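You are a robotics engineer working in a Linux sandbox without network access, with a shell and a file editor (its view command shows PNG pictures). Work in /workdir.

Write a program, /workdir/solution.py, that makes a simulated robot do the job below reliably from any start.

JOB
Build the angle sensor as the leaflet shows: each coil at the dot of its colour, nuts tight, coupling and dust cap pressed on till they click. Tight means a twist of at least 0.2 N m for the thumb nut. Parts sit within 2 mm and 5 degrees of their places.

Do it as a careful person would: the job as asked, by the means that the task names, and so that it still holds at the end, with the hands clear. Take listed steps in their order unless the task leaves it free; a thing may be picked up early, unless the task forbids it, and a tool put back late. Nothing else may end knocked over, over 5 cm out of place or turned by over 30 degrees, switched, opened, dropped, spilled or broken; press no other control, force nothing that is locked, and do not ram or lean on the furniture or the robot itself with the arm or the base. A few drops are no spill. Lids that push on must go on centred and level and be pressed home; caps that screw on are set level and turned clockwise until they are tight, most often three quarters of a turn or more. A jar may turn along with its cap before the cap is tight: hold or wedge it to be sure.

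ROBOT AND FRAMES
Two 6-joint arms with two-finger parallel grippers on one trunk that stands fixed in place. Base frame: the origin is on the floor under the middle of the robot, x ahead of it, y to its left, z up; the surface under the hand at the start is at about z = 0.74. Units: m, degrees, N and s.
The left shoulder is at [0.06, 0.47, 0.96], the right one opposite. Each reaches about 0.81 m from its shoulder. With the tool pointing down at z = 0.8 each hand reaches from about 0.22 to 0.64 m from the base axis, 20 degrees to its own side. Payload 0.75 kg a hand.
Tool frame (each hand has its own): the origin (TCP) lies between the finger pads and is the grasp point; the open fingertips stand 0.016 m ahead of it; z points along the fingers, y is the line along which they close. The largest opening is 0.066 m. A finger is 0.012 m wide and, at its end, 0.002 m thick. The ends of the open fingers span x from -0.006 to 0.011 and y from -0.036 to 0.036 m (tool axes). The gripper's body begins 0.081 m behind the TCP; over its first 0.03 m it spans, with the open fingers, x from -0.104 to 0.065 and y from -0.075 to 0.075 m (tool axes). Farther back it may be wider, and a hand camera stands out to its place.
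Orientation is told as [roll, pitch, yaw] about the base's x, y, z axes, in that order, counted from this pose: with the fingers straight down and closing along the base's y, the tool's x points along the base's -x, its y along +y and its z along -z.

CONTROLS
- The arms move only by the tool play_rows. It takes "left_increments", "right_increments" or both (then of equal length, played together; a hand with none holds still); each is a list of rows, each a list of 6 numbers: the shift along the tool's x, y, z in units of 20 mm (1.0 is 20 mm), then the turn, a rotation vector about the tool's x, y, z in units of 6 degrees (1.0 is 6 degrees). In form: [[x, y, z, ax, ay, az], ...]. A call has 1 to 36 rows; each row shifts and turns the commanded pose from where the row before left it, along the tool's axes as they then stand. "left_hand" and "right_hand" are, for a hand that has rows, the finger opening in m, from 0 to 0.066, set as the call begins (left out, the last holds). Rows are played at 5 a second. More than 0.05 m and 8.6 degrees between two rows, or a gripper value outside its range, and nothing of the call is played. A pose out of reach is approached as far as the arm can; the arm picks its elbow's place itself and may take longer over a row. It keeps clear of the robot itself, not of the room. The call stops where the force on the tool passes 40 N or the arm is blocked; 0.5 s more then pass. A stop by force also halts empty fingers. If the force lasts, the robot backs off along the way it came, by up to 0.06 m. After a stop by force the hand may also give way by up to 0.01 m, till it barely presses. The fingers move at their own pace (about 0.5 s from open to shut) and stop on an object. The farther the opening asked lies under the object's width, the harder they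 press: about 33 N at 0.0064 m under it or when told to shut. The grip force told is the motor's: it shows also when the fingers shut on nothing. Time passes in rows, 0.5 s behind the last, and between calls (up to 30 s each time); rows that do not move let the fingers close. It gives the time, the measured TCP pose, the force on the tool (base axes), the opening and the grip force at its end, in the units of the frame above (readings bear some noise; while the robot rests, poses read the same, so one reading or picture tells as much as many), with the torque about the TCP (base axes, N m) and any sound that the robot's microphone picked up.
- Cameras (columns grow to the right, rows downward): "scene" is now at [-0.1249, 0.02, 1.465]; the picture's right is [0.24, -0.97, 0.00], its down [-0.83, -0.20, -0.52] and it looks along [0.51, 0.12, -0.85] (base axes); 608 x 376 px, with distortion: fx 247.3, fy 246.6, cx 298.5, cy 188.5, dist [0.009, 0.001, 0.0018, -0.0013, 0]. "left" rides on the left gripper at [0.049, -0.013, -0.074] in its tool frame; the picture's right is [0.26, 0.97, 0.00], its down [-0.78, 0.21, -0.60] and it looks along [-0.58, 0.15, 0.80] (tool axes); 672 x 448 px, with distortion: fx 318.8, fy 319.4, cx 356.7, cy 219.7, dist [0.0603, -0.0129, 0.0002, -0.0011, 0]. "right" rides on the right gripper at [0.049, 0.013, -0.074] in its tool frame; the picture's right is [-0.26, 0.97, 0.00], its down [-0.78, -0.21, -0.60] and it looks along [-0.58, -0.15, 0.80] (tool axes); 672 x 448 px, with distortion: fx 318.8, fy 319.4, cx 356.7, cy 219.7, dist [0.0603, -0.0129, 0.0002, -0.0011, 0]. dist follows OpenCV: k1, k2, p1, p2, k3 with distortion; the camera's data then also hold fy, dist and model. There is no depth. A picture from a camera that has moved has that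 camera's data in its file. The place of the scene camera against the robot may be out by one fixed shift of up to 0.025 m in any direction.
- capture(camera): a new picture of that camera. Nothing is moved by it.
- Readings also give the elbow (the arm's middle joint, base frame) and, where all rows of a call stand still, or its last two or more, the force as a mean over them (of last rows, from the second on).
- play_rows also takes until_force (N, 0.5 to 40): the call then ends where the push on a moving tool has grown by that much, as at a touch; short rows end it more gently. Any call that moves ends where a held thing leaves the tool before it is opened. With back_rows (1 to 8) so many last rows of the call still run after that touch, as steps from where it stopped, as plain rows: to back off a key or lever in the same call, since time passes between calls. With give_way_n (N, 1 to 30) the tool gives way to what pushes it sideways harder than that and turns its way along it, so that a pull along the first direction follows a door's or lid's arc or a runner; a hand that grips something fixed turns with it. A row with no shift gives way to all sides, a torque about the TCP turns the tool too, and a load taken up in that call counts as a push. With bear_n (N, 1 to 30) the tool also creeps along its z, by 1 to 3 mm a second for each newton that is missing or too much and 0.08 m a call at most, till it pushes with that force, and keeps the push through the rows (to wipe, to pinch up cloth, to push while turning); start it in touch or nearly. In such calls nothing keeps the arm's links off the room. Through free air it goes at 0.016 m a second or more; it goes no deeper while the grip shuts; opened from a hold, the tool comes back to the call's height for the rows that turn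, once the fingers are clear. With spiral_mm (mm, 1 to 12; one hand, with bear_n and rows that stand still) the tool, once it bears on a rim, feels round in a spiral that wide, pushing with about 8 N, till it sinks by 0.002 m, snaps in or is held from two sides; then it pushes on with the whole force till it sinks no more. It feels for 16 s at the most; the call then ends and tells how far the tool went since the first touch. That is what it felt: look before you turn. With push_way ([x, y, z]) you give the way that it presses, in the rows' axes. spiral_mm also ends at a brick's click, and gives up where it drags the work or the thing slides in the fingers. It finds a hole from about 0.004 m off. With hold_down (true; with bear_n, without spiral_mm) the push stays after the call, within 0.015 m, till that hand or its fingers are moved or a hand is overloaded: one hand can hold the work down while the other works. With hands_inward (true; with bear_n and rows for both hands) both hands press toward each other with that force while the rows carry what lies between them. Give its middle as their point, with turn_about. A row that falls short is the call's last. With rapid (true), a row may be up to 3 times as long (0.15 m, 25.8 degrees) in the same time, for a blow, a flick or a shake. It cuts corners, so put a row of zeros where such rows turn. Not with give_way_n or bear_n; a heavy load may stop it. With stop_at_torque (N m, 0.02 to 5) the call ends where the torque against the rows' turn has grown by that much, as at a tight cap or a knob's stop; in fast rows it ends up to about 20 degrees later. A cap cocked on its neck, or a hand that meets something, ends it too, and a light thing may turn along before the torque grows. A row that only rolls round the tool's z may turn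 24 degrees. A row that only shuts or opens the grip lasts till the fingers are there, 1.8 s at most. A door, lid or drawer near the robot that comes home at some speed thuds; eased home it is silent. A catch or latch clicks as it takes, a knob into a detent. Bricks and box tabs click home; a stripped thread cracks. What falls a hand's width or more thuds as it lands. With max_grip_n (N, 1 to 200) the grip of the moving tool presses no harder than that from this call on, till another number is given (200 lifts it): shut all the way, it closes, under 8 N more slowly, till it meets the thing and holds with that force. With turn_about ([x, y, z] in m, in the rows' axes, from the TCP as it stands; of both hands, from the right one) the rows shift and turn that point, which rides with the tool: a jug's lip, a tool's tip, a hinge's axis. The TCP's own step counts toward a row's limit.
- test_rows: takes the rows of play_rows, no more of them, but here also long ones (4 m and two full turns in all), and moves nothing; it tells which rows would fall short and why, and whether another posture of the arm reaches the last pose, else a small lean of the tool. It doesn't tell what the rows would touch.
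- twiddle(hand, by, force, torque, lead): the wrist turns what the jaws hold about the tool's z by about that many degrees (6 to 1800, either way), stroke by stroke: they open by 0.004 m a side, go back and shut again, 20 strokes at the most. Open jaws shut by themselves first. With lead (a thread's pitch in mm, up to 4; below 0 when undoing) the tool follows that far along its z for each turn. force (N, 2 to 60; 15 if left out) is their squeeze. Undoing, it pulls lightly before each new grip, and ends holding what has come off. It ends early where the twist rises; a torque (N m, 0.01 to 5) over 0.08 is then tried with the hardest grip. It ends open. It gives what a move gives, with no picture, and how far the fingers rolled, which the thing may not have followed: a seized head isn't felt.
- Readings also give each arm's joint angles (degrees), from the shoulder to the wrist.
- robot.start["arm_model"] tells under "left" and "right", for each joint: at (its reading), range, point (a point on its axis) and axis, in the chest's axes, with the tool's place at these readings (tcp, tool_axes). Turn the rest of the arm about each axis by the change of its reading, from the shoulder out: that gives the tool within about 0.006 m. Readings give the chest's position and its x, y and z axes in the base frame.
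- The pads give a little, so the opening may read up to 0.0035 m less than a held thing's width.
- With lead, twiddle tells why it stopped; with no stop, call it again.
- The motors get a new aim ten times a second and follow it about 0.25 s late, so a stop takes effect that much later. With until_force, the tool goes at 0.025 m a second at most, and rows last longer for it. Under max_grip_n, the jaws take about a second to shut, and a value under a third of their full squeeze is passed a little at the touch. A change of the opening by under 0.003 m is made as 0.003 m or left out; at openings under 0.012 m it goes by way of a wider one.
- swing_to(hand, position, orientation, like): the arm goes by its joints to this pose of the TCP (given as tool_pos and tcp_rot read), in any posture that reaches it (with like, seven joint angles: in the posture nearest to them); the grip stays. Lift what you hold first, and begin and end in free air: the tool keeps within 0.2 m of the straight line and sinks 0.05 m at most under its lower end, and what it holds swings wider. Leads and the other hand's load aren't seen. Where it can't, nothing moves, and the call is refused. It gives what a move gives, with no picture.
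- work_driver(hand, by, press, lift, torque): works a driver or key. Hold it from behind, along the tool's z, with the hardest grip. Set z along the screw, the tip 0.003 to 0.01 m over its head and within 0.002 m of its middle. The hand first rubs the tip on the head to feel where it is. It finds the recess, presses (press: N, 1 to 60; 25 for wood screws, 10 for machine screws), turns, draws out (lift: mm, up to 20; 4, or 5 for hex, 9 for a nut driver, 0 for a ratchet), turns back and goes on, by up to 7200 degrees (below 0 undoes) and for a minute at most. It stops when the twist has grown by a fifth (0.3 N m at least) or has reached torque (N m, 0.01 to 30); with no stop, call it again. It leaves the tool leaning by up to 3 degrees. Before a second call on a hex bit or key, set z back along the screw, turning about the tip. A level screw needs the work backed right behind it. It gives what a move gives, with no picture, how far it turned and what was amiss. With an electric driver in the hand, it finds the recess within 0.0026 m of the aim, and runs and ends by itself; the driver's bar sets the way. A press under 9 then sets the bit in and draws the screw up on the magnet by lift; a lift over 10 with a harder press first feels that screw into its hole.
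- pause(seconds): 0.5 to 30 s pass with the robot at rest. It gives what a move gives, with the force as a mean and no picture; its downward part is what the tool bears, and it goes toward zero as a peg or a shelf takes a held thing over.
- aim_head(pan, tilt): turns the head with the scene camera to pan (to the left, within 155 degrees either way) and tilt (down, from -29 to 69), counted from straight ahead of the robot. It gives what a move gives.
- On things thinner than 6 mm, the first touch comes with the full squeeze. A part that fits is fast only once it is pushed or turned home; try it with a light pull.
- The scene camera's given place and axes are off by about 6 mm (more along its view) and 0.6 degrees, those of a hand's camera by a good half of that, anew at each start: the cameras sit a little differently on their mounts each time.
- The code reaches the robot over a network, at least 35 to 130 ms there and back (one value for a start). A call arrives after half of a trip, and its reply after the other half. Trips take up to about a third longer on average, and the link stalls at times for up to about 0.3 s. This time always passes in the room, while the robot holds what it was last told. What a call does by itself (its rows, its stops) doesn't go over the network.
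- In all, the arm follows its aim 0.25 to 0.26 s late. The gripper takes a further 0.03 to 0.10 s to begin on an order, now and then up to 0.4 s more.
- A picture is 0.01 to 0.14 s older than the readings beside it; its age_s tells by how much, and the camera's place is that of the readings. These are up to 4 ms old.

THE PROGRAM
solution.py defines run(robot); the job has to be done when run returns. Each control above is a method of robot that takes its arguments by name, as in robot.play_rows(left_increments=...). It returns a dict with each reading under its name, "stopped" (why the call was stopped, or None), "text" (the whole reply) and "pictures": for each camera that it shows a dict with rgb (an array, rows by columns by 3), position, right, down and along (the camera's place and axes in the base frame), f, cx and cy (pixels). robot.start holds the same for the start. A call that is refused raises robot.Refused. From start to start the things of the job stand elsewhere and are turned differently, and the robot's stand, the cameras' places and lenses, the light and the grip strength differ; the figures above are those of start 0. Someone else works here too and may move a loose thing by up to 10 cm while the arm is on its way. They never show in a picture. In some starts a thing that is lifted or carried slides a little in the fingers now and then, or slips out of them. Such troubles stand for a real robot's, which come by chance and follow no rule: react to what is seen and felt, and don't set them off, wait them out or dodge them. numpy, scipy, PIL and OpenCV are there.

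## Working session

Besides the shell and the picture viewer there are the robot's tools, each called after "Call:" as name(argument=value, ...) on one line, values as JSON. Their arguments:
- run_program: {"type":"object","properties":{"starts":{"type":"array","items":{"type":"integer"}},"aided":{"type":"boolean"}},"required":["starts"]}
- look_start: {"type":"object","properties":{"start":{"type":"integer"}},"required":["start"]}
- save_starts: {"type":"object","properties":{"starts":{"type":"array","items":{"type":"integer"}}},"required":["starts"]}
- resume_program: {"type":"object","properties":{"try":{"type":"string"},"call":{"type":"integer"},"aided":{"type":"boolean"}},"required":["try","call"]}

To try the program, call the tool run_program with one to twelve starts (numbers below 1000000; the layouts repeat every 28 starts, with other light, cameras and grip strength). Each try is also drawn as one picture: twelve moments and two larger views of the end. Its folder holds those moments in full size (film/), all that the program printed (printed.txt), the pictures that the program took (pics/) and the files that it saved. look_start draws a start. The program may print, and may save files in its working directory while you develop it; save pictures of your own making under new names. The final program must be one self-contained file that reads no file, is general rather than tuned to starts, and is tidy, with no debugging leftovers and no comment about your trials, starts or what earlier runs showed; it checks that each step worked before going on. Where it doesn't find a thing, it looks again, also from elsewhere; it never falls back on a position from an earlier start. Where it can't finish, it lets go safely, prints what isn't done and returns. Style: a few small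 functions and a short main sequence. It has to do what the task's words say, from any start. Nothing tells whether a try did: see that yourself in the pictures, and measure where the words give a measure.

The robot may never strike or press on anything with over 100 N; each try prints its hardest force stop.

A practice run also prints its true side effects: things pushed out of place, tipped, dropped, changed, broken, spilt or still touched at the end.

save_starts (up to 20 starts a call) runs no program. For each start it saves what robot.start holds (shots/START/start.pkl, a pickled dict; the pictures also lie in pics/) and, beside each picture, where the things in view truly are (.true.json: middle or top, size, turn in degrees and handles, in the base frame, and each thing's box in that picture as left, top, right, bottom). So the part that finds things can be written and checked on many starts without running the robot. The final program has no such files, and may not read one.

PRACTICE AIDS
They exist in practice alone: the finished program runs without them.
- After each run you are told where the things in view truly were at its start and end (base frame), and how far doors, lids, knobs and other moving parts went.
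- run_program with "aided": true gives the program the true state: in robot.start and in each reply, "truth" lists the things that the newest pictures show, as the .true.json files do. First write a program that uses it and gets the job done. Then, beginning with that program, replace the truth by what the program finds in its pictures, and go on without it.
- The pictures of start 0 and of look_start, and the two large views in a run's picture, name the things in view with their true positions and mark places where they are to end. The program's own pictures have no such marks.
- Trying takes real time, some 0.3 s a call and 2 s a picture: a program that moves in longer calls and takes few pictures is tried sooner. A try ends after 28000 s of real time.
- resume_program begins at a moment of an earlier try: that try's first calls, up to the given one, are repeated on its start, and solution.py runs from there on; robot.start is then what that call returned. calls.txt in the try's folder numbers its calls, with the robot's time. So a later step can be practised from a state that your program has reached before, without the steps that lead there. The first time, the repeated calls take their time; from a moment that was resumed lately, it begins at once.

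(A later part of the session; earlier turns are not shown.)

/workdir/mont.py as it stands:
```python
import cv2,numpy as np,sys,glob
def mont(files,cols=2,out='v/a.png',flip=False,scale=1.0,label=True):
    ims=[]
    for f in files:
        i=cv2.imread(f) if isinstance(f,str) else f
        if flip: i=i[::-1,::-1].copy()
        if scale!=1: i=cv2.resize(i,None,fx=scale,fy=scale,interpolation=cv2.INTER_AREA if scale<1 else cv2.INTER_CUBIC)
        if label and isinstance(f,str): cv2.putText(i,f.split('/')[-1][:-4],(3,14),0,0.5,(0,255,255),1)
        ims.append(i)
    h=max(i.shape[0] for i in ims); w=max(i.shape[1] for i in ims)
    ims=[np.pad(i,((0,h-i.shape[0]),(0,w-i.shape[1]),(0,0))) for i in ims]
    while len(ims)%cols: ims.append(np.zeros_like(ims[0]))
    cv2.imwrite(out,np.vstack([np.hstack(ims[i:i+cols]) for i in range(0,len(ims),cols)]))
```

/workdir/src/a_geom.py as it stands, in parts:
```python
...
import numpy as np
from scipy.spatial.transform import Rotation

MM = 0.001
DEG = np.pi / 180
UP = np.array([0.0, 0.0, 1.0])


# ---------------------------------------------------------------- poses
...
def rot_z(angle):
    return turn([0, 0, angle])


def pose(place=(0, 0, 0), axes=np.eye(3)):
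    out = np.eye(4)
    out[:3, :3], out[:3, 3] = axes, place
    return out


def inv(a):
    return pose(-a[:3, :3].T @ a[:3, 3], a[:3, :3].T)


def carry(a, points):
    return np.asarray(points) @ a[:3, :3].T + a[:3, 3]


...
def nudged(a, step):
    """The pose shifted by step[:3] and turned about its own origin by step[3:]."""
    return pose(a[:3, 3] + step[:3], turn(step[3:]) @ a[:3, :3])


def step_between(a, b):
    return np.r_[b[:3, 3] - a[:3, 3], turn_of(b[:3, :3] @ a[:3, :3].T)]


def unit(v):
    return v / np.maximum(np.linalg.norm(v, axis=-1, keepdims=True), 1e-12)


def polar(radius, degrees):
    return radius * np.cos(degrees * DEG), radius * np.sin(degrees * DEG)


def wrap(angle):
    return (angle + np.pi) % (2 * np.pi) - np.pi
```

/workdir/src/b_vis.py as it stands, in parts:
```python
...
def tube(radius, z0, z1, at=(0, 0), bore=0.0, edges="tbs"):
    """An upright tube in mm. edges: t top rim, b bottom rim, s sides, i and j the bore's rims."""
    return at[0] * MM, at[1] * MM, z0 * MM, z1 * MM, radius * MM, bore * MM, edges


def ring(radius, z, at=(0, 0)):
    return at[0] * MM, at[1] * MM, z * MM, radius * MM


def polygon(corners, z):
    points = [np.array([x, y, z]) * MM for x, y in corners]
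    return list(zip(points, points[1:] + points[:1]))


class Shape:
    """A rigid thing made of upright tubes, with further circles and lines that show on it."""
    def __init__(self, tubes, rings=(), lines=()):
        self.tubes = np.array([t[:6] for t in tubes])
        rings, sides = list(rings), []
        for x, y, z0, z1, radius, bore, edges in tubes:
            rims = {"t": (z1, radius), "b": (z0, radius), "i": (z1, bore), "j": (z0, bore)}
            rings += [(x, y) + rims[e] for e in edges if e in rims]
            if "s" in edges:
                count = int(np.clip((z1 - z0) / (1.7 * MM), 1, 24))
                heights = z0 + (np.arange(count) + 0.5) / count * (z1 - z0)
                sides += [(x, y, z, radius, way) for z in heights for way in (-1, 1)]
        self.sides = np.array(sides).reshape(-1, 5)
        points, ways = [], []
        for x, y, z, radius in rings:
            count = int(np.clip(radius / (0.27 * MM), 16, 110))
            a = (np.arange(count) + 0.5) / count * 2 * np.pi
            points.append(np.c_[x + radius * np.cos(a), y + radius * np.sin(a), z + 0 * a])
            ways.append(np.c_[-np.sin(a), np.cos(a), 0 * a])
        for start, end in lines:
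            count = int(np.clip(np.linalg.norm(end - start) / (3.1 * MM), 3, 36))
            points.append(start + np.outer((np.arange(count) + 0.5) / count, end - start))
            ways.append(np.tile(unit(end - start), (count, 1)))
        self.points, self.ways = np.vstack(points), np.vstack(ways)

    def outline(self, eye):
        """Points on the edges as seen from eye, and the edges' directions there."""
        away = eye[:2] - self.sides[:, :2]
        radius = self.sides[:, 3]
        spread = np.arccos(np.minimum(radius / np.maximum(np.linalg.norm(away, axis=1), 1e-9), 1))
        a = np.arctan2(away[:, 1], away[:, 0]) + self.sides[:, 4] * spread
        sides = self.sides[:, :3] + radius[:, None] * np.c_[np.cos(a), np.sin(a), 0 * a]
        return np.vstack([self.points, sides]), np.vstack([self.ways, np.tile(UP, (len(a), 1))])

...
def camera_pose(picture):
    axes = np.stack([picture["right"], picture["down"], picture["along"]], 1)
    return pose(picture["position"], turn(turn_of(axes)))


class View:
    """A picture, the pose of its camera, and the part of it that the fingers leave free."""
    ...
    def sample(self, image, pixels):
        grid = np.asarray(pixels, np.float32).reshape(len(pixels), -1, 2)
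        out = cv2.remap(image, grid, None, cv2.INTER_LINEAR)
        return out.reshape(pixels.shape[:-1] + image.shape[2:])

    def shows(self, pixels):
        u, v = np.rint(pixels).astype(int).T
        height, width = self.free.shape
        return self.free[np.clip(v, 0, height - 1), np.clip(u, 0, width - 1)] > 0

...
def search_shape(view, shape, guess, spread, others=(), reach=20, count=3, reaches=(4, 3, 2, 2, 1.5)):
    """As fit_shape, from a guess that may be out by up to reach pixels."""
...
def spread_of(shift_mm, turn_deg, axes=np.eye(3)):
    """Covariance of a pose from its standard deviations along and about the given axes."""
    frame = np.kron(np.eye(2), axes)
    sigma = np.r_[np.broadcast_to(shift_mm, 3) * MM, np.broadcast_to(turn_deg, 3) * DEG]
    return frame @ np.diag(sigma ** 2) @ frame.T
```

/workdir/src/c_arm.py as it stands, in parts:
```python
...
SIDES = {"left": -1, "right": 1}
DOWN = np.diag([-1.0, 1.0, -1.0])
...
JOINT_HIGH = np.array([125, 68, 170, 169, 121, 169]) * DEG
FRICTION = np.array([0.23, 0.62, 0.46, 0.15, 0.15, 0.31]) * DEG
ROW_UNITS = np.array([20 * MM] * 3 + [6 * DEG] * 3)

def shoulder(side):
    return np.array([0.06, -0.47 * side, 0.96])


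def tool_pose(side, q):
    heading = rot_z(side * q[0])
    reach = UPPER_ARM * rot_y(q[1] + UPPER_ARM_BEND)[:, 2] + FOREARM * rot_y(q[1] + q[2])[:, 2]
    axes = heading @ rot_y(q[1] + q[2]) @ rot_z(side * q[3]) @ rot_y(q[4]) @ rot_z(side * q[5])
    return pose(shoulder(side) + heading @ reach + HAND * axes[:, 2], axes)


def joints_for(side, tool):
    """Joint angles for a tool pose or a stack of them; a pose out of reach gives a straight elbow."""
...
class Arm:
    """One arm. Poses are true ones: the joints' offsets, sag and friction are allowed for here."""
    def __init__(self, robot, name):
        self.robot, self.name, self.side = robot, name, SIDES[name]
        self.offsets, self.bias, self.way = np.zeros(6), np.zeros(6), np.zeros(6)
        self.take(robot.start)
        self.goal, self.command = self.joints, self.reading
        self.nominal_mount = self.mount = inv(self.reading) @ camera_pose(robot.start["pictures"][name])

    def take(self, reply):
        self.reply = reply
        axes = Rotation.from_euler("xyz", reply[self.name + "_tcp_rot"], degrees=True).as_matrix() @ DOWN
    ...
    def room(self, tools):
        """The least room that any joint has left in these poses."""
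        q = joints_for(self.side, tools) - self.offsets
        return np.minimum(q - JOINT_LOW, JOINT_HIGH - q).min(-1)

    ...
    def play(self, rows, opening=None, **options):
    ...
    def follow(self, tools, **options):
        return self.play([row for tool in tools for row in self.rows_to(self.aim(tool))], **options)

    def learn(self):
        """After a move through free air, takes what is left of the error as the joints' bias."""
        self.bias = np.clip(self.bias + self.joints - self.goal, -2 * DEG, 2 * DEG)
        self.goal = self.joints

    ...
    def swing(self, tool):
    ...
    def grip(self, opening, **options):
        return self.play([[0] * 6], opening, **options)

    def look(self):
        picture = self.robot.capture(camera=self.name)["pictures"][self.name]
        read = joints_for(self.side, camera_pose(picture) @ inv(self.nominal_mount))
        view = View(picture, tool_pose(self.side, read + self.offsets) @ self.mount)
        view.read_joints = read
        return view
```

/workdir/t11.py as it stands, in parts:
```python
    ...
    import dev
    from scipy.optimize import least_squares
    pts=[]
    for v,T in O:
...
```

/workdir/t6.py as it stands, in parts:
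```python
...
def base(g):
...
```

View /workdir/v/a.png

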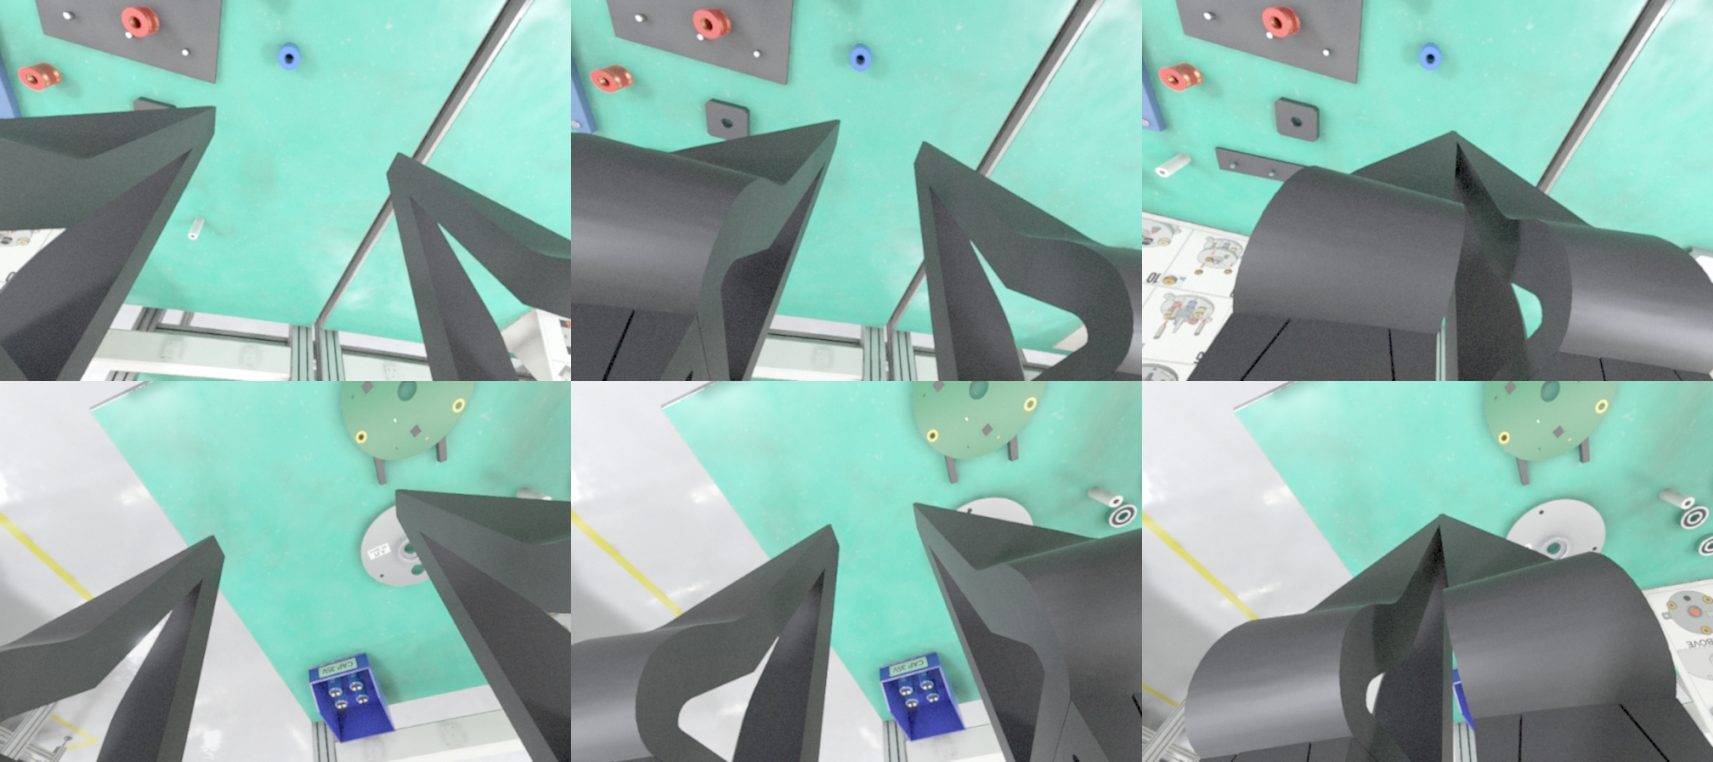

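```bash
cd /workdir && python - <<'E'
s=open('src/b_vis.py').read()
s=s.replace('''        self.tubes = np.array([t[:6] for t in tubes])
''','''        self.pieces = list(tubes), list(rings), list(lines)
        self.tubes = np.array([t[:6] for t in tubes])
''')
s=s.replace('''    def outline(self, eye):
''','''    def joined(self, other, by):
        """This shape with another one set upright on it."""
        tubes, rings, lines = other.pieces
        return Shape(self.pieces[0] + [(t[0] + by[0], t[1] + by[1], t[2] + by[2], t[3] + by[2]) + t[4:] for t in tubes],
                     self.pieces[1] + [(r[0] + by[0], r[1] + by[1], r[2] + by[2], r[3]) for r in rings],
                     self.pieces[2] + [(a + by, b + by) for a, b in lines])

    def gap(self, points):
        """The least distance from points (in the shape's frame, last but one axis) to its tubes."""
        x, y, z0, z1, radius, _ = self.tubes.T
        side = np.hypot(points[..., 0, None] - x, points[..., 1, None] - y) - radius
        end = np.maximum(z0 - points[..., 2, None], points[..., 2, None] - z1)
        outside = np.hypot(np.maximum(side, 0), np.maximum(end, 0))
        return (outside + np.minimum(np.maximum(side, end), 0)).min((-1, -2))

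    def outline(self, eye):
''')
open('src/b_vis.py','w').write(s)

s=open('src/c_arm.py').read()
s=s.replace('FRICTION = np.array([0.23, 0.62, 0.46, 0.15, 0.15, 0.31]) * DEG','FRICTION = np.array([0.2, 0.65, 0.36, 0.07, 0.08, 0.2]) * DEG')
s=s.replace('''

def shoulder(side):''','''OPEN = 0.066
FINGER = np.array([(15, -1.5, 9.5, 2), (-38, -9, 22, 20), (-42, -10, 28, 24), (-50, -11, 33, 24), (-60, -12, 31, 24),
                   (-81, -14, 15, 24)]) * MM  # sections: z, x from, x to, thickness


def box_points(x, y, z, pitch):
    """Points on the faces of a box whose spans are given in mm."""
    lines = [np.linspace(low, high, int((high - low) / pitch) + 2) for low, high in (x, y, z)]
    grid = np.stack(np.meshgrid(*lines), -1).reshape(-1, 3)
    return grid[((grid == grid.min(0)) | (grid == grid.max(0))).any(1)] * MM


def finger_points(opening, heights, across):
    """Points round one finger's sections at these heights along the tool."""
    low, high, thick = (np.interp(-heights, -FINGER[:, 0], FINGER[:, k])[:, None] for k in (1, 2, 3))
    a, b = (g.ravel() for g in np.meshgrid(np.linspace(0, 1, across), [0, 0.5, 1]))
    return np.stack(np.broadcast_arrays(low + a * (high - low), opening / 2 + b * thick, heights[:, None]), -1).reshape(-1, 3)


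def gripper_points(side, opening):
    finger = finger_points(opening, np.r_[15:-20:-3.5, -20:-82:-6] * MM, 5)
    return np.vstack([finger, finger * [1, -1, 1], box_points((-22, 22), (-75, 75), (-111, -81), 12),
                      box_points((40, 66), (14 * side - 13, 14 * side + 13), (-94, -67), 6),
                      box_points((-104, -60), (-22, 22), (-145, -105), 14), box_points((-35, 35), (-35, 35), (-230, -111), 30)])


def shoulder(side):''')
s=s.replace('''        view.read_joints = read
        return view
''','''        view.read_joints = read
        self.mask_fingers(view)
        return view

    def mask_fingers(self, view):
        for (top, *_), (bottom, *_) in zip(FINGER, FINGER[1:]):
            for way in (1, -1):
                pixels = view.pixels(finger_points(self.width, np.linspace(top, bottom, 5), 5) * [1, way, 1], self.mount)
                hull = cv2.convexHull(np.rint(pixels[pixels[:, 0] > -999]).astype(np.int32))
                cv2.fillConvexPoly(view.free, hull, 0)
                cv2.polylines(view.free, [hull], True, 0, 13)
''')
s=s.replace('''        self.nominal_mount = self.mount = inv(self.reading) @ camera_pose(robot.start["pictures"][name])
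''','''        self.nominal_mount = self.mount = inv(self.reading) @ camera_pose(robot.start["pictures"][name])
        self.lens = View(robot.start["pictures"][name], self.mount)
        self.mask_fingers(self.lens)
''')
open('src/c_arm.py','w').write(s)
E
cat > src/d_models.py <<'E'


# ---------------------------------------------------------------- the sensor and its parts (mm)

TABLE, BASE_TOP = 0.74, 0.76
CORES = [polar(40, 30 + 60 * k) for k in range(6)]
DOTS = [polar(60, 30 + 60 * k) for k in range(6)]
RODS = [polar(60, 120 * k) for k in range(3)]
FIXTURE = (81.4, 104.6)
CORNERS = [(1, 1), (-1, 1), (-1, -1), (1, -1)]

BASE = Shape(
    [tube(69.3, -8.5, 0, edges="t"), tube(20.9, 0, 5.8, bore=16.5, edges="ti")]
    + [tube(4.75, 0, 22.5, at, edges="bs") for at in CORES] + [tube(3.53, 22.5, 24.85, at, edges="t") for at in CORES]
    + [tube(2.77, 0, 47, at, edges="s") for at in RODS] + [tube(3, 47, 57.4, at, edges="ts") for at in RODS]
    + [tube(4.32, -8.5, -5.74, (69.94 * a, 93.03 * b), edges="t") for a, b in CORNERS],
    [ring(3.26, 0.1, at) for at in DOTS],
    polygon([(FIXTURE[0] * a, FIXTURE[1] * b) for a, b in CORNERS], -8.5)
    + polygon([(-60.9 + 4.6 * a, 13.14 * b) for a, b in CORNERS], 0.1))
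E
cat > src/e_bench.py <<'E'


# ---------------------------------------------------------------- the bench: where things are and what is in the way

class Chart:
    """A grid over the table, rows along x and columns along y."""

    def __init__(self, pitch, x=(0.0, 0.96), y=(-0.72, 0.72)):
        self.pitch, self.corner = pitch, np.array([x[0], y[0]])
        self.xy = np.stack(np.meshgrid(np.arange(*x, pitch), np.arange(*y, pitch), indexing="ij"), -1)

    def points(self, z):
        return np.dstack([self.xy, np.full(self.xy.shape[:2], z)])

    def cells(self, points):
        index = np.clip(np.rint((points[..., :2] - self.corner) / self.pitch), 0, np.array(self.xy.shape[:2]) - 1).astype(int)
        return index[..., 0], index[..., 1]


CHART = Chart(3 * MM)
PLATFORM_EDGE, PLATFORM_TOP = 0.185, 0.836


class Bench:
    def __init__(self, robot):
        self.robot = robot
        self.arms = [Arm(robot, name) for name in SIDES]
        self.base, self.sensor, self.parts, self.sightings = None, BASE, [], []
        self.relief = np.full(CHART.xy.shape[:2], PLATFORM_TOP)

    def things(self, but=()):
        return [(self.sensor, self.base)] + [(p.shape, p.pose) for p in self.parts if p.loose and p not in but]

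    def gap(self, points, but=()):
        """How far sets of points (last but one axis) keep from everything on the bench."""
        least = (points[..., 2] - self.relief[CHART.cells(points)]).min(-1)
        flat = points.reshape(-1, 3)
        low, high = flat.min(0) - 0.11, flat.max(0) + 0.11
        for shape, place in self.things(but):
            if (low < place[:3, 3]).all() and (place[:3, 3] < high).all():
                least = np.minimum(least, shape.gap(carry(inv(place), points)))
        return least

    def clearance(self, tools, cloud, but=()):
        """The gap of a cloud of points that rides with the tool, for each of a stack of tool poses."""
        tools = np.asarray(tools)
        points = cloud @ np.swapaxes(tools[:, :3, :3], 1, 2) + tools[:, None, :3, 3]
        return np.concatenate([self.gap(points[k:k + 40], but) for k in range(0, len(points), 40)])

    def travel(self, arm, tool, load=np.zeros((0, 3))):
        """Takes the tool to a pose in free air, arching over what lies between."""
        start, end = arm.goal, joints_for(arm.side, tool)
        cloud = np.vstack([gripper_points(arm.side, arm.width), load])
        best = None
        for arch in np.array([0, 4, 8, 14, 22, 32]) * DEG:
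            def at(t):
                return tool_pose(arm.side, start + t * (end - start) - [0, arch * np.sin(np.pi * t), 0, 0, 0, 0])
            probes = [at(t) for t in np.linspace(0, 1, 25)]
            gaps = self.clearance(probes, cloud)
            merit = min((gaps - min(gaps[0], gaps[-1], 0.03)).min(), -0.003) - 0.001 * arch
            if best is None or merit > best[0]:
                steps = abs(np.array([step_between(a, b) for a, b in zip(probes, probes[1:])]))
                count = max(np.linalg.norm(steps[:, :3], axis=1).sum() / 0.032, np.linalg.norm(steps[:, 3:], axis=1).sum() / (6 * DEG))
                t = np.linspace(0, 1, int(count) + 2)[1:]
                best = merit, [at(k) for k in t - 0.04 * np.sin(2 * np.pi * t)]
            if merit > -0.004:
                break
        arm.follow(best[1])
        arm.learn()

    def park(self, arm):
        self.travel(arm, parked(arm))


def parked(arm):
    return pose([0.28, -0.46 * arm.side, 1.02], DOWN)


def tool_axes(heading, tilt, roll=0.0):
    """Tool axes with the fingers leaning from straight down toward a heading."""
    angles = np.stack(np.broadcast_arrays(heading, -np.asarray(tilt), roll), -1)
    return Rotation.from_euler("ZYZ", angles.reshape(-1, 3)).as_matrix() @ DOWN


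def stack(places, axes):
    out = np.tile(np.eye(4), (len(axes), 1, 1))
    out[:, :3, :3], out[:, :3, 3] = axes, places
    return out


def heading_to(arm, point):
    way = np.asarray(point)[..., :2] - shoulder(arm.side)[:2]
    return np.arctan2(way[..., 1], way[..., 0])


def viewpoints(bench, arm, target, distances, rolls=(0,), margin=0.03):
    """Safe tool poses from which the hand camera has the target in the clear part of its picture."""
    grid = np.meshgrid(np.arange(-75, 76, 25) * DEG, np.arange(-20, 51, 10) * DEG, np.array(rolls) * DEG, distances)
    swerve, tilt, roll, distance = (g.ravel() for g in grid)
    axes = tool_axes(heading_to(arm, target) + swerve, tilt, roll)
    ahead = carry(arm.mount, np.outer(distance, unit(np.array([0, -0.29, 1]))))
    tools = stack(target - (axes @ ahead[..., None])[..., 0], axes)
    tools = tools[arm.room(tools) > 2 * DEG]
    return tools[bench.clearance(tools, gripper_points(arm.side, OPEN)) > margin] if len(tools) else tools


# ---------------------------------------------------------------- finding the base and calibrating the arms

def find_fixture(view):
    """A rough pose of the base, from the blue plate that shows round it, and how well that fits."""
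    pixels = view.pixels(CHART.points(BASE_TOP - 5 * MM))
    red, green, blue = np.moveaxis(view.sample(view.smooth, pixels) + 12, -1, 0)
    blueness = np.clip(np.log(blue / np.maximum(red, green)) / 0.1 - 1, -1, 1)
    blueness *= view.shows(pixels.reshape(-1, 2)).reshape(blueness.shape)
    offsets = np.stack(np.mgrid[-50:51, -50:51], -1) * CHART.pitch / MM
    best = (-np.inf,)
    for yaw in np.arange(-90, 90, 4) * DEG:
        beyond = (abs(offsets @ rot_z(yaw)[:2, :2]) - FIXTURE).max(-1)
        blue_part = (beyond < 0) & (np.linalg.norm(offsets, axis=-1) > 70)
        rest = (beyond < 18) & ~blue_part
        match = cv2.filter2D(blueness.astype(np.float32), -1, (blue_part / blue_part.sum() - rest / rest.sum()) / 2)
        cell = np.unravel_index(match.argmax(), match.shape)
        best = max(best, (match[cell], yaw, cell))
    return pose(np.r_[CHART.xy[best[2]], BASE_TOP], rot_z(best[1])), best[0]


def swung_spread(view, place, shift_mm, turn_deg):
    """Covariance of a thing's pose as seen by a camera whose own pose is that uncertain."""
    lever = np.eye(6)
    lever[:3, 3:] = np.cross(place[:3, 3] - view.camera[:3, 3], np.eye(3))
    return lever @ spread_of(shift_mm, turn_deg) @ lever.T


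def sight_base(bench, arm):
    """Looks at the base with a camera whose pose is still uncertain and notes what it sees."""
    view = arm.look()
    rough, _ = find_fixture(view)
    guesses = [rough @ pose(axes=rot_z(a * DEG)) for a in (0, -4, 4, 180, 176, 184)]
    if any(s[0] is arm for s in bench.sightings):
        guesses = [bench.base] + guesses
    best = None
    for guess in guesses:
        fit = search_shape(view, BASE, guess, swung_spread(view, guess, 12, 4), reach=22, count=2,
                           reaches=(8, 6, 4, 3, 3, 2, 2, 1.5))
        if best is None or fit.score > best.score:
            best = fit
        if best.score > 0.55 and bench.sightings:
            break
    DEBUG.append(dict(tag="base", h=arm.name, view=view, fit=best, w=arm.width))
    if best.score > 0.36 and best.count > 250:
        noise = np.linalg.inv(best.information) + spread_of(0.2, 0.05)
        bench.sightings.append((arm, view.read_joints, inv(view.camera) @ best.pose, np.linalg.cholesky(np.linalg.inv(noise)).T))
        if len(bench.sightings) == 1:
            bench.base = best.pose
        calibrate(bench)


def calibrate(bench):
    """Finds the base's pose, the joints' offsets and the cameras' mounts that explain all sightings."""
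    sigma = np.tile(np.r_[np.array([1, 1, 1, 2.5, 2.5, 3]) * DEG, [2.2 * MM] * 3, [0.35 * DEG] * 3], 2)
    first = pose(np.r_[bench.base[:2, 3], BASE_TOP], rot_z(yaw_of(bench.base)))

    def adopt(x):
        bench.base = nudged(first, np.array([x[0], x[1], 0, 0, 0, x[2]]) * 0.01)
        for arm, values in zip(bench.arms, (x[3:] * sigma).reshape(2, 12)):
            arm.goal = arm.goal + values[:6] - arm.offsets
            arm.offsets, arm.mount = values[:6], nudged(arm.nominal_mount, values[6:])

    def misfit(x):
        adopt(x)
        return np.concatenate([x[3:]] + [
            weight @ step_between(bench.base, tool_pose(arm.side, joints + arm.offsets) @ arm.mount @ seen)
            for arm, joints, seen, weight in bench.sightings])

    now = np.concatenate([np.r_[arm.offsets, step_between(arm.nominal_mount, arm.mount)] for arm in bench.arms])
    adopt(least_squares(misfit, np.r_[0, 0, 0, now / sigma], loss="soft_l1", f_scale=2, max_nfev=25).x)


def find_base(bench):
    """Finds the base with the head camera, then calibrates each arm on it from varied postures."""
    found = []
    for pan, tilt in ((0, 50), (0, 40), (25, 50), (-25, 50)):
        bench.robot.aim_head(pan=pan, tilt=tilt)
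        picture = bench.robot.capture(camera="scene")["pictures"]["scene"]
        found.append(find_fixture(View(picture, camera_pose(picture))))
        DEBUG.append(dict(tag="scene", view=View(picture, camera_pose(picture)), found=found[-1]))
        if found[-1][1] > 0.45:
            break
    bench.base = max(found, key=lambda f: f[1])[0]
    behind = CHART.xy - bench.base[:2, 3]
    bench.relief[(behind[..., 0] > 0.16) & (abs(behind[..., 1]) < 0.25)] = 1.0
    for arm in sorted(bench.arms, key=lambda a: np.linalg.norm(shoulder(a.side) - bench.base[:3, 3])):
        tools = viewpoints(bench, arm, bench.base[:3, 3], (0.22, 0.27, 0.33, 0.39), (-140, -90, -45, 0, 45, 90, 140), 0.045)
        eyes = (tools @ arm.mount)[:, :3, 3] - bench.base[:3, 3]
        quality = unit(eyes)[:, 2] / np.linalg.norm(eyes, axis=1)
        joints = joints_for(arm.side, tools) * [3, 2, 2, 1.5, 1.5, 0.7]
        chosen = [np.argmax(quality * (1 - 0.3 * abs(joints[:, 5])))]
        while len(chosen) < 9:
            apart = np.linalg.norm(joints[:, None] - joints[chosen], axis=-1).min(1)
            chosen.append(np.argmax(apart * quality ** 2))
        for index in chosen[:1] + sorted(chosen[1:], key=lambda k: joints[k, 5]):
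            bench.travel(arm, tools[index])
            sight_base(bench, arm)
        bench.park(arm)
E
python - <<'E'
s=open('/workdir/src/a_geom.py').read()
s=s.replace("from scipy.spatial","from scipy.optimize import least_squares\nfrom scipy.spatial")
s=s.replace("UP = np.array([0.0, 0.0, 1.0])\n","UP = np.array([0.0, 0.0, 1.0])\nDEBUG = []\n")
s=s.replace('''def wrap(angle):''','''def yaw_of(a):
    return np.arctan2(a[1, 0], a[0, 0])


def wrap(angle):''')
open('/workdir/src/a_geom.py','w').write(s)
E
cat > src/f_survey.py <<'E'


# ---------------------------------------------------------------- looking over the table

WORK_AREA = Chart(25 * MM, (0.2, 0.78), (-0.55, 0.6)).points(TABLE + 0.01).reshape(-1, 3)


def well_seen(bench, arm, tool, points):
    """Which points the hand camera would show steeply, near enough and past the sensor."""
    camera = tool @ arm.mount
    rays = points - camera[:3, 3]
    good = (np.linalg.norm(rays, axis=1) < 0.42) & (unit(rays)[:, 2] < -0.68)
    pixels = arm.lens.pixels(points, camera)
    for margin in ((25, 25), (-25, 25), (0, -25)):
        good &= arm.lens.shows(pixels + margin)
    return good


def survey_poses(bench, points):
    """For each arm, a few tool poses that between them show all the points."""
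    options = []
    for arm in bench.arms:
        grid = np.meshgrid(np.arange(-30, 91, 10) * DEG, np.arange(0.25, 0.7, 0.06), [0.95, 1.0], np.array([-15, 0, 15]) * DEG,
                           np.array([-30, 0, 30]) * DEG)
        heading, out, z, tilt, swerve = (g.ravel() for g in grid)
        heading = heading * arm.side
        places = shoulder(arm.side) * [1, 1, 0] + np.c_[out * np.cos(heading), out * np.sin(heading), z]
        tools = stack(places, tool_axes(heading + swerve, tilt))
        tools = tools[(arm.room(tools) > 2 * DEG) & (places[:, 0] > 0.22) & (places[:, 1] * arm.side < 0.1)]
        tools = tools[bench.clearance(tools, gripper_points(arm.side, OPEN)[::5]) > 0.04]
        options += [(arm, tool, well_seen(bench, arm, tool, points)) for tool in tools]
    covers, wanted, chosen = np.array([o[2] for o in options]), np.ones(len(points)), []
    while True:
        best = np.argmax(covers @ wanted)
        if covers[best] @ wanted < min(4, len(points) / 2):
            return sorted(chosen, key=lambda o: (o[0].side, heading_to(o[0], o[1][:3, 3]) * o[0].side))
        chosen.append(options[best][:2])
        wanted[covers[best]] = 0
E
cat > exp/lib.py <<'E'


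import pickle, time
def dump(bench, name='log.pkl'):
    out=[]
    for d in DEBUG:
        d=dict(d)
        if 'view' in d:
            v=d.pop('view'); d['pic']=dict(rgb=cv2.imencode('.png',v.rgb,[cv2.IMWRITE_PNG_COMPRESSION,1])[1],f=v.matrix[0,0],fy=v.matrix[1,1],cx=v.matrix[0,2],cy=v.matrix[1,2],dist=v.dist)
            d['camera']=v.camera; d['free']=np.packbits(v.free); d['read']=getattr(v,'read_joints',None)
        if d.get('fit') is not None: d['fit']=tuple(d['fit'])
        out.append(d)
    pickle.dump(dict(log=out,base=bench.base,arms={a.name:dict(offsets=a.offsets,mount=a.mount,nominal=a.nominal_mount) for a in bench.arms}),open(name,'wb'))
E
cat > exp/e5.py <<'E'
def run(robot):
    bench=Bench(robot)
    try:
        for a in bench.arms: a.swing(parked(a))
        find_base(bench)
        print(np.round([d['fit'].score for d in DEBUG if d['tag']=='base'],2),bench.base[:2,3].round(4),round(yaw_of(bench.base)/DEG,2),round(DEBUG[0]['found'][1],2))
        last=None
        for arm,tool in survey_poses(bench,WORK_AREA):
            if last not in(None,arm): bench.park(last)
            last=arm;bench.travel(arm,tool);DEBUG.append(dict(tag='survey',h=arm.name,view=arm.look(),w=arm.width))
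        bench.park(last)
        for a in bench.arms:
            bench.travel(a,pose([0.33,-0.4*a.side,0.9],tool_axes(0.4*a.side,-20*DEG)[0]))
            for w in(.04,.026,.012,.066):
                a.grip(w);a.play([[0]*6]*2);DEBUG.append(dict(tag='finger',h=a.name,view=a.look(),w=a.width))
    finally: dump(bench)
E
cat > mk.sh <<'E'
#!/bin/bash
cd /workdir; cat src/*.py exp/lib.py exp/$1.py > solution.py; python -c "import ast;ast.parse(open('solution.py').read())"
E
chmod +x mk.sh; ./mk.sh e5
cat >> dev.py <<'E'
class FakeRobot:
    def __init__(s,n): s.start=pickle.load(open(f'/workdir/shots/{n}/start.pkl','rb'))
def load(folder,name='log.pkl'):
    D=pickle.load(open(f'{folder}/{name}','rb'))
    for d in D['log']:
        if 'pic' in d:
            d['pic']['rgb']=cv2.imdecode(d['pic']['rgb'],1)
    return D
def mkview(d,D=None):
    v=View(d['pic'],d['camera']);v.free=np.unpackbits(d['free'])[:v.free.size].reshape(v.free.shape)
    if D is not None and d.get('read') is not None:
        a=D['arms'][d['h']];v.camera=tool_pose(SIDES[d['h']],d['read']+a['offsets'])@a['mount']
    return v
def truth(n):
    import json;seen={}
    for f in glob.glob(f'/workdir/shots/{n%28}/pics/*.true.json'):
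        for t in json.load(open(f))['things']: seen[(t['name'],tuple(t['centre']))]=t
    return list(seen.values())
E
cat > t16.py <<'E'
from dev import *
for n in range(28):
    r=FakeRobot(n);p=r.start['pictures']['scene'];t=time.time();B,s=find_fixture(View(p,camera_pose(p)))
    print(n,B[:2,3],round(yaw_of(B)/DEG),round(s,2),np.round([np.linalg.norm((shoulder(k)-B[:3,3])[:2]) for k in(-1,1)],2),end=' | ')
    if n in(0,3,4):
        b=Bench(r);b.base=B;behind = CHART.xy - b.base[:2, 3]
        b.relief[(behind[..., 0] > 0.16) & (abs(behind[..., 1]) < 0.25)] = 1.0
        print('\n',[len(viewpoints(b,a,B[:3,3],(0.22, 0.27, 0.33, 0.39), (-140, -90, -45, 0, 45, 90, 140), 0.045)) for a in b.arms],time.time()-t)
        S=survey_poses(b,WORK_AREA);print(len(S),np.mean(np.any([well_seen(b,a,T,WORK_AREA) for a,T in S],0)),time.time()-t)
E
python t16.py
```

```text
0 [ 0.4  -0.01] 2 0.79 [0.58 0.57] | 
 [443, 476] 2.2223992347717285
20 0.9809782608695652 2.8318300247192383
1 [0.43 0.01] 2 0.76 [0.59 0.61] | 2 [0.49 0.04] 2 0.79 [0.61 0.66] | 3 [0.55 0.01] 2 0.79 [0.67 0.68] | 
 [222, 209] 1.3138141632080078
19 0.9909420289855072 1.947709560394287
4 [0.54 0.15] -2 0.78 [0.58 0.79] | 
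 [502, 88] 1.373051643371582
19 0.9918478260869565 1.9623816013336182
5 [0.41 0.05] 2 0.8 [0.55 0.63] | 6 [0.53 0.1 ] -2 0.7 [0.6  0.73] | 7 [ 0.5  -0.05] 2 0.78 [0.68 0.61] | 8 [0.41 0.08] 2 0.79 [0.53 0.65] | 9 [0.37 0.05] 2 0.76 [0.52 0.61] | 10 [0.51 0.11] 2 0.71 [0.58 0.73] | 11 [0.42 0.11] 2 0.72 [0.51 0.68] | 12 [0.51 0.05] -2 0.77 [0.61 0.68] | 13 [ 0.52 -0.  ] -2 0.77 [0.66 0.66] | 14 [0.5  0.09] 2 0.76 [0.58 0.71] | 15 [0.47 0.14] -2 0.74 [0.52 0.74] | 16 [0.49 0.04] -2 0.78 [0.61 0.67] | 17 [0.43 0.05] -2 0.8 [0.55 0.64] | 18 [0.48 0.06] 2 0.78 [0.59 0.67] | 19 [0.54 0.11] 2 0.77 [0.6  0.75] | 20 [0.39 0.06] 2 0.8 [0.53 0.62] | 21 [0.43 0.09] -2 0.76 [0.53 0.67] | 22 [0.48 0.09] -2 0.78 [0.56 0.7 ] | 23 [0.51 0.05] 2 0.74 [0.62 0.69] | 24 [0.43 0.04] -2 0.79 [0.57 0.63] | 25 [0.41 0.05] -2 0.78 [0.55 0.63] | 26 [0.53 0.15] 2 0.56 [0.56 0.78] | 27 [0.53 0.08] -2 0.76 [0.61 0.72] | 
```

Call:
run_program(starts=[0,3,6,15,21,22])

```text
start 0: the program ran to its end; ended at 169 s after 107 calls; force stops 0; side effects: none; picture: runs/010_start0/film.png
truly, at the start (base frame, m): coil middle [0.328, 0.26, 0.759], turned 67.0 degrees; coil middle [0.262, 0.366, 0.753], turned -124.0 degrees; coil middle [0.266, 0.177, 0.759], turned -90.0 degrees; coil middle [0.418, 0.148, 0.753], turned 80.0 degrees; coil middle [0.247, 0.225, 0.753], turned 107.0 degrees; coil middle [0.317, 0.411, 0.753], turned -1.0 degrees; ball bearing middle [0.517, -0.137, 0.745], turned -89.0 degrees; ball bearing middle [0.573, -0.11, 0.745], turned 113.0 degrees; magnet shaft middle [0.578, 0.025, 0.779], turned -77.0 degrees; spacer middle [0.544, 0.114, 0.759], turned -112.0 degrees; spacer middle [0.472, -0.169, 0.759], turned 136.0 degrees; spacer middle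 [0.612, 0.326, 0.759], turned 155.0 degrees; round circuit board middle [0.302, -0.296, 0.763], turned -155.0 degrees; end plate middle [0.491, -0.318, 0.751], turned 96.0 degrees; thumb nut middle [0.273, 0.082, 0.747], turned -62.0 degrees; thumb nut middle [0.241, 0.006, 0.747], turned -85.0 degrees
truly, at the end (base frame, m): coil middle [0.328, 0.26, 0.759], turned 67.0 degrees; coil middle [0.262, 0.366, 0.753], turned -124.0 degrees; coil middle [0.266, 0.177, 0.759], turned -90.0 degrees; coil middle [0.418, 0.148, 0.753], turned 80.0 degrees; coil middle [0.247, 0.225, 0.753], turned 107.0 degrees; coil middle [0.317, 0.411, 0.753], turned -1.0 degrees; ball bearing middle [0.517, -0.137, 0.745], turned -89.0 degrees; ball bearing middle [0.573, -0.11, 0.745], turned 113.0 degrees; magnet shaft middle [0.578, 0.025, 0.779], turned -77.0 degrees; spacer middle [0.544, 0.114, 0.759], turned -112.0 degrees; spacer middle [0.472, -0.169, 0.759], turned 136.0 degrees; spacer middle [0.612, 0.326, 0.759], turned 155.0 degrees; round circuit board middle [0.302, -0.296, 0.763], turned -155.0 degrees; end plate middle [0.491, -0.318, 0.751], turned 96.0 degrees; thumb nut middle [0.273, 0.082, 0.747], turned -62.0 degrees; thumb nut middle [0.241, 0.006, 0.747], turned -85.0 degrees
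[0.77 0.74 0.76 0.79 0.72 0.77 0.81 0.78 0.72 0.79 0.77 0.76 0.79 0.76
 0.76 0.78 0.78 0.76] [ 0.4191 -0.0007] -0.38 0.79

start 3: the program ran to its end; ended at 178 s after 108 calls; force stops 0; side effects: none; picture: runs/010_start3/film.png
truly, at the start (base frame, m): coil middle [0.439, 0.258, 0.759], turned -79.0 degrees; coil middle [0.399, 0.372, 0.753], turned 20.0 degrees; coil middle [0.426, 0.204, 0.759], turned -89.0 degrees; coil middle [0.466, 0.144, 0.756], turned -130.0 degrees; coil middle [0.342, 0.191, 0.753], turned -123.0 degrees; coil middle [0.568, 0.317, 0.753], turned -5.0 degrees; ball bearing middle [0.327, 0.274, 0.745], turned -40.0 degrees; ball bearing middle [0.635, 0.092, 0.745], turned 56.0 degrees; magnet shaft middle [0.554, 0.159, 0.779], turned -173.0 degrees; spacer middle [0.401, 0.429, 0.759], turned -8.0 degrees; spacer middle [0.662, 0.291, 0.759], turned 77.0 degrees; spacer middle [0.532, 0.356, 0.759], turned -28.0 degrees; round circuit board middle [0.45, -0.41, 0.753], turned -71.0 degrees; end plate middle [0.687, -0.304, 0.751], turned -38.0 degrees; thumb nut middle [0.369, 0.074, 0.747], turned 43.0 degrees; thumb nut middle [0.381, -0.101, 0.747], turned -39.0 degrees
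truly, at the end (base frame, m): coil middle [0.439, 0.258, 0.759], turned -79.0 degrees; coil middle [0.399, 0.372, 0.753], turned 20.0 degrees; coil middle [0.426, 0.204, 0.759], turned -89.0 degrees; coil middle [0.466, 0.144, 0.756], turned -130.0 degrees; coil middle [0.342, 0.191, 0.753], turned -123.0 degrees; coil middle [0.568, 0.317, 0.753], turned -5.0 degrees; ball bearing middle [0.327, 0.274, 0.745], turned -40.0 degrees; ball bearing middle [0.635, 0.092, 0.745], turned 56.0 degrees; magnet shaft middle [0.554, 0.159, 0.779], turned -173.0 degrees; spacer middle [0.401, 0.429, 0.759], turned -8.0 degrees; spacer middle [0.662, 0.291, 0.759], turned 77.0 degrees; spacer middle [0.532, 0.356, 0.759], turned -28.0 degrees; round circuit board middle [0.45, -0.41, 0.753], turned -71.0 degrees; end plate middle [0.687, -0.304, 0.751], turned -38.0 degrees; thumb nut middle [0.369, 0.074, 0.747], turned 43.0 degrees; thumb nut middle [0.381, -0.101, 0.747], turned -39.0 degrees
[0.82 0.82 0.79 0.81 0.8  0.79 0.81 0.79 0.81 0.78 0.8  0.77 0.81 0.77
 0.78 0.78 0.75 0.81] [ 0.5175 -0.003 ] -0.36 0.78

start 6: the program ran to its end; ended at 163 s after 109 calls; force stops 0; side effects: none; picture: runs/010_start6/film.png
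truly, at the start (base frame, m): coil middle [0.528, 0.26, 0.753], turned 57.0 degrees; coil middle [0.462, 0.484, 0.753], turned 149.0 degrees; coil middle [0.409, 0.299, 0.759], turned -87.0 degrees; coil middle [0.43, 0.231, 0.752], turned 0.0 degrees; coil middle [0.38, 0.381, 0.759], turned 11.0 degrees; coil middle [0.431, 0.388, 0.759], turned -30.0 degrees; ball bearing middle [0.337, 0.156, 0.745], turned 87.0 degrees; ball bearing middle [0.395, 0.021, 0.745], turned 114.0 degrees; magnet shaft middle [0.569, 0.277, 0.759], turned -172.0 degrees; spacer middle [0.375, 0.503, 0.759], turned -112.0 degrees; spacer middle [0.525, 0.429, 0.759], turned -147.0 degrees; spacer middle [0.411, 0.19, 0.759], turned -159.0 degrees; round circuit board middle [0.38, -0.185, 0.763], turned -88.0 degrees; end plate middle [0.616, -0.218, 0.751], turned 7.0 degrees; thumb nut middle [0.323, 0.237, 0.747], turned -53.0 degrees; thumb nut middle [0.417, -0.045, 0.747], turned -65.0 degrees
truly, at the end (base frame, m): coil middle [0.528, 0.26, 0.753], turned 57.0 degrees; coil middle [0.462, 0.484, 0.753], turned 149.0 degrees; coil middle [0.409, 0.299, 0.759], turned -87.0 degrees; coil middle [0.43, 0.231, 0.752], turned 0.0 degrees; coil middle [0.38, 0.381, 0.759], turned 11.0 degrees; coil middle [0.431, 0.388, 0.759], turned -30.0 degrees; ball bearing middle [0.337, 0.156, 0.745], turned 87.0 degrees; ball bearing middle [0.395, 0.021, 0.745], turned 114.0 degrees; magnet shaft middle [0.569, 0.277, 0.759], turned -172.0 degrees; spacer middle [0.375, 0.503, 0.759], turned -112.0 degrees; spacer middle [0.525, 0.429, 0.759], turned -147.0 degrees; spacer middle [0.411, 0.19, 0.759], turned -159.0 degrees; round circuit board middle [0.38, -0.185, 0.763], turned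 -88.0 degrees; end plate middle [0.616, -0.218, 0.751], turned 7.0 degrees; thumb nut middle [0.323, 0.237, 0.747], turned -53.0 degrees; thumb nut middle [0.417, -0.045, 0.747], turned -65.0 degrees
[0.83 0.8  0.81 0.78 0.79 0.8  0.78 0.81 0.79 0.79 0.78 0.77 0.79 0.79
 0.79 0.8  0.82 0.82] [0.5171 0.1042] 0.2 0.78

start 15: the program ran to its end; ended at 167 s after 109 calls; force stops 0; side effects: none; picture: runs/010_start15/film.png
truly, at the start (base frame, m): coil middle [0.446, 0.438, 0.752], turned 98.0 degrees; coil middle [0.329, 0.531, 0.753], turned -27.0 degrees; coil middle [0.291, 0.393, 0.753], turned -104.0 degrees; coil middle [0.339, 0.25, 0.753], turned -98.0 degrees; coil middle [0.317, 0.467, 0.759], turned 65.0 degrees; coil middle [0.426, 0.533, 0.753], turned -112.0 degrees; ball bearing middle [0.626, 0.075, 0.745], turned 127.0 degrees; ball bearing middle [0.377, -0.235, 0.745], turned 115.0 degrees; magnet shaft middle [0.524, 0.338, 0.779], turned -75.0 degrees; spacer middle [0.396, 0.286, 0.746], turned -170.0 degrees; spacer middle [0.459, 0.48, 0.759], turned -123.0 degrees; spacer middle [0.373, 0.111, 0.759], turned 62.0 degrees; round circuit board middle [0.372, -0.164, 0.763], turned 99.0 degrees; end plate middle [0.545, -0.198, 0.751], turned -175.0 degrees; thumb nut middle [0.288, 0.275, 0.747], turned -91.0 degrees; thumb nut middle [0.292, 0.124, 0.747], turned -143.0 degrees
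truly, at the end (base frame, m): coil middle [0.446, 0.438, 0.752], turned 98.0 degrees; coil middle [0.329, 0.531, 0.753], turned -27.0 degrees; coil middle [0.291, 0.393, 0.753], turned -104.0 degrees; coil middle [0.339, 0.25, 0.753], turned -98.0 degrees; coil middle [0.317, 0.467, 0.759], turned 65.0 degrees; coil middle [0.426, 0.533, 0.753], turned -112.0 degrees; ball bearing middle [0.626, 0.075, 0.745], turned 127.0 degrees; ball bearing middle [0.377, -0.235, 0.745], turned 115.0 degrees; magnet shaft middle [0.524, 0.338, 0.779], turned -75.0 degrees; spacer middle [0.396, 0.286, 0.746], turned -170.0 degrees; spacer middle [0.459, 0.48, 0.759], turned -123.0 degrees; spacer middle [0.373, 0.111, 0.759], turned 62.0 degrees; round circuit board middle [0.372, -0.164, 0.763], turned 99.0 degrees; end plate middle [0.545, -0.198, 0.751], turned -175.0 degrees; thumb nut middle [0.288, 0.275, 0.747], turned -91.0 degrees; thumb nut middle [0.292, 0.124, 0.747], turned -143.0 degrees
[0.79 0.79 0.8  0.8  0.78 0.78 0.77 0.83 0.77 0.78 0.79 0.78 0.78 0.79
 0.78 0.79 0.81 0.79] [0.4632 0.1517] 0.04 0.78

start 21: the program ran to its end; ended at 176 s after 110 calls; force stops 0; side effects: none; picture: runs/010_start21/film.png
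truly, at the start (base frame, m): coil middle [0.331, 0.346, 0.759], turned -87.0 degrees; coil middle [0.257, 0.515, 0.753], turned 6.0 degrees; coil middle [0.25, 0.227, 0.753], turned -42.0 degrees; coil middle [0.323, 0.296, 0.759], turned 39.0 degrees; coil middle [0.263, 0.385, 0.759], turned 8.0 degrees; coil middle [0.445, 0.298, 0.753], turned -18.0 degrees; ball bearing middle [0.475, 0.504, 0.745], turned -5.0 degrees; ball bearing middle [0.432, -0.216, 0.745], turned 177.0 degrees; magnet shaft middle [0.534, 0.48, 0.779], turned 2.0 degrees; spacer middle [0.522, 0.324, 0.765], turned -18.0 degrees; spacer middle [0.329, 0.229, 0.746], turned 171.0 degrees; spacer middle [0.402, 0.329, 0.746], turned 90.0 degrees; round circuit board middle [0.337, -0.295, 0.759], turned 161.0 degrees; end plate middle [0.609, -0.19, 0.751], turned 31.0 degrees; thumb nut middle [0.251, 0.144, 0.747], turned 58.0 degrees; thumb nut middle [0.282, 0.06, 0.747], turned -94.0 degrees
truly, at the end (base frame, m): coil middle [0.331, 0.346, 0.759], turned -87.0 degrees; coil middle [0.257, 0.515, 0.753], turned 6.0 degrees; coil middle [0.25, 0.227, 0.753], turned -42.0 degrees; coil middle [0.323, 0.296, 0.759], turned 39.0 degrees; coil middle [0.263, 0.385, 0.759], turned 8.0 degrees; coil middle [0.445, 0.298, 0.753], turned -18.0 degrees; ball bearing middle [0.475, 0.504, 0.745], turned -5.0 degrees; ball bearing middle [0.432, -0.216, 0.745], turned 177.0 degrees; magnet shaft middle [0.534, 0.48, 0.779], turned 2.0 degrees; spacer middle [0.522, 0.324, 0.765], turned -18.0 degrees; spacer middle [0.329, 0.229, 0.746], turned 171.0 degrees; spacer middle [0.402, 0.329, 0.746], turned 90.0 degrees; round circuit board middle [0.337, -0.295, 0.759], turned 161.0 degrees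; end plate middle [0.609, -0.19, 0.751], turned 31.0 degrees; thumb nut middle [0.251, 0.144, 0.747], turned 58.0 degrees; thumb nut middle [0.282, 0.06, 0.747], turned -94.0 degrees
[0.79 0.81 0.84 0.79 0.82 0.79 0.78 0.82 0.8  0.78 0.78 0.78 0.76 0.81
 0.76 0.8  0.74 0.79] [0.4248 0.1056] 0.67 0.77

start 22: the program ran to its end; ended at 171 s after 108 calls; force stops 0; side effects: none; picture: runs/010_start22/film.png
truly, at the start (base frame, m): coil middle [0.383, 0.386, 0.759], turned -83.0 degrees; coil middle [0.434, 0.533, 0.753], turned -75.0 degrees; coil middle [0.34, 0.288, 0.759], turned -90.0 degrees; coil middle [0.435, 0.309, 0.756], turned -74.0 degrees; coil middle [0.384, 0.322, 0.759], turned 27.0 degrees; coil middle [0.407, 0.458, 0.752], turned 174.0 degrees; ball bearing middle [0.631, 0.461, 0.745], turned -32.0 degrees; ball bearing middle [0.458, -0.291, 0.745], turned -98.0 degrees; magnet shaft middle [0.51, 0.27, 0.779], turned 10.0 degrees; spacer middle [0.345, 0.188, 0.759], turned 93.0 degrees; spacer middle [0.597, 0.118, 0.759], turned -95.0 degrees; spacer middle [0.48, -0.077, 0.759], turned -56.0 degrees; round circuit board middle [0.367, -0.236, 0.764], turned 4.0 degrees; end plate middle [0.646, -0.191, 0.751], turned -170.0 degrees; thumb nut middle [0.396, 0.247, 0.747], turned -71.0 degrees; thumb nut middle [0.298, 0.073, 0.747], turned 122.0 degrees
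truly, at the end (base frame, m): coil middle [0.383, 0.386, 0.759], turned -83.0 degrees; coil middle [0.434, 0.533, 0.753], turned -75.0 degrees; coil middle [0.34, 0.288, 0.759], turned -90.0 degrees; coil middle [0.435, 0.309, 0.756], turned -74.0 degrees; coil middle [0.384, 0.322, 0.759], turned 27.0 degrees; coil middle [0.407, 0.458, 0.752], turned 174.0 degrees; ball bearing middle [0.631, 0.461, 0.745], turned -32.0 degrees; ball bearing middle [0.458, -0.291, 0.745], turned -98.0 degrees; magnet shaft middle [0.51, 0.27, 0.779], turned 10.0 degrees; spacer middle [0.345, 0.188, 0.759], turned 93.0 degrees; spacer middle [0.597, 0.118, 0.759], turned -95.0 degrees; spacer middle [0.48, -0.077, 0.759], turned -56.0 degrees; round circuit board middle [0.367, -0.236, 0.764], turned 4.0 degrees; end plate middle [0.646, -0.191, 0.751], turned -170.0 degrees; thumb nut middle [0.396, 0.247, 0.747], turned -71.0 degrees; thumb nut middle [0.298, 0.073, 0.747], turned 122.0 degrees
[0.77 0.75 0.75 0.79 0.78 0.75 0.8  0.77 0.78 0.77 0.75 0.76 0.76 0.75
 0.77 0.78 0.77 0.79] [0.4732 0.0971] -0.21 0.8
```

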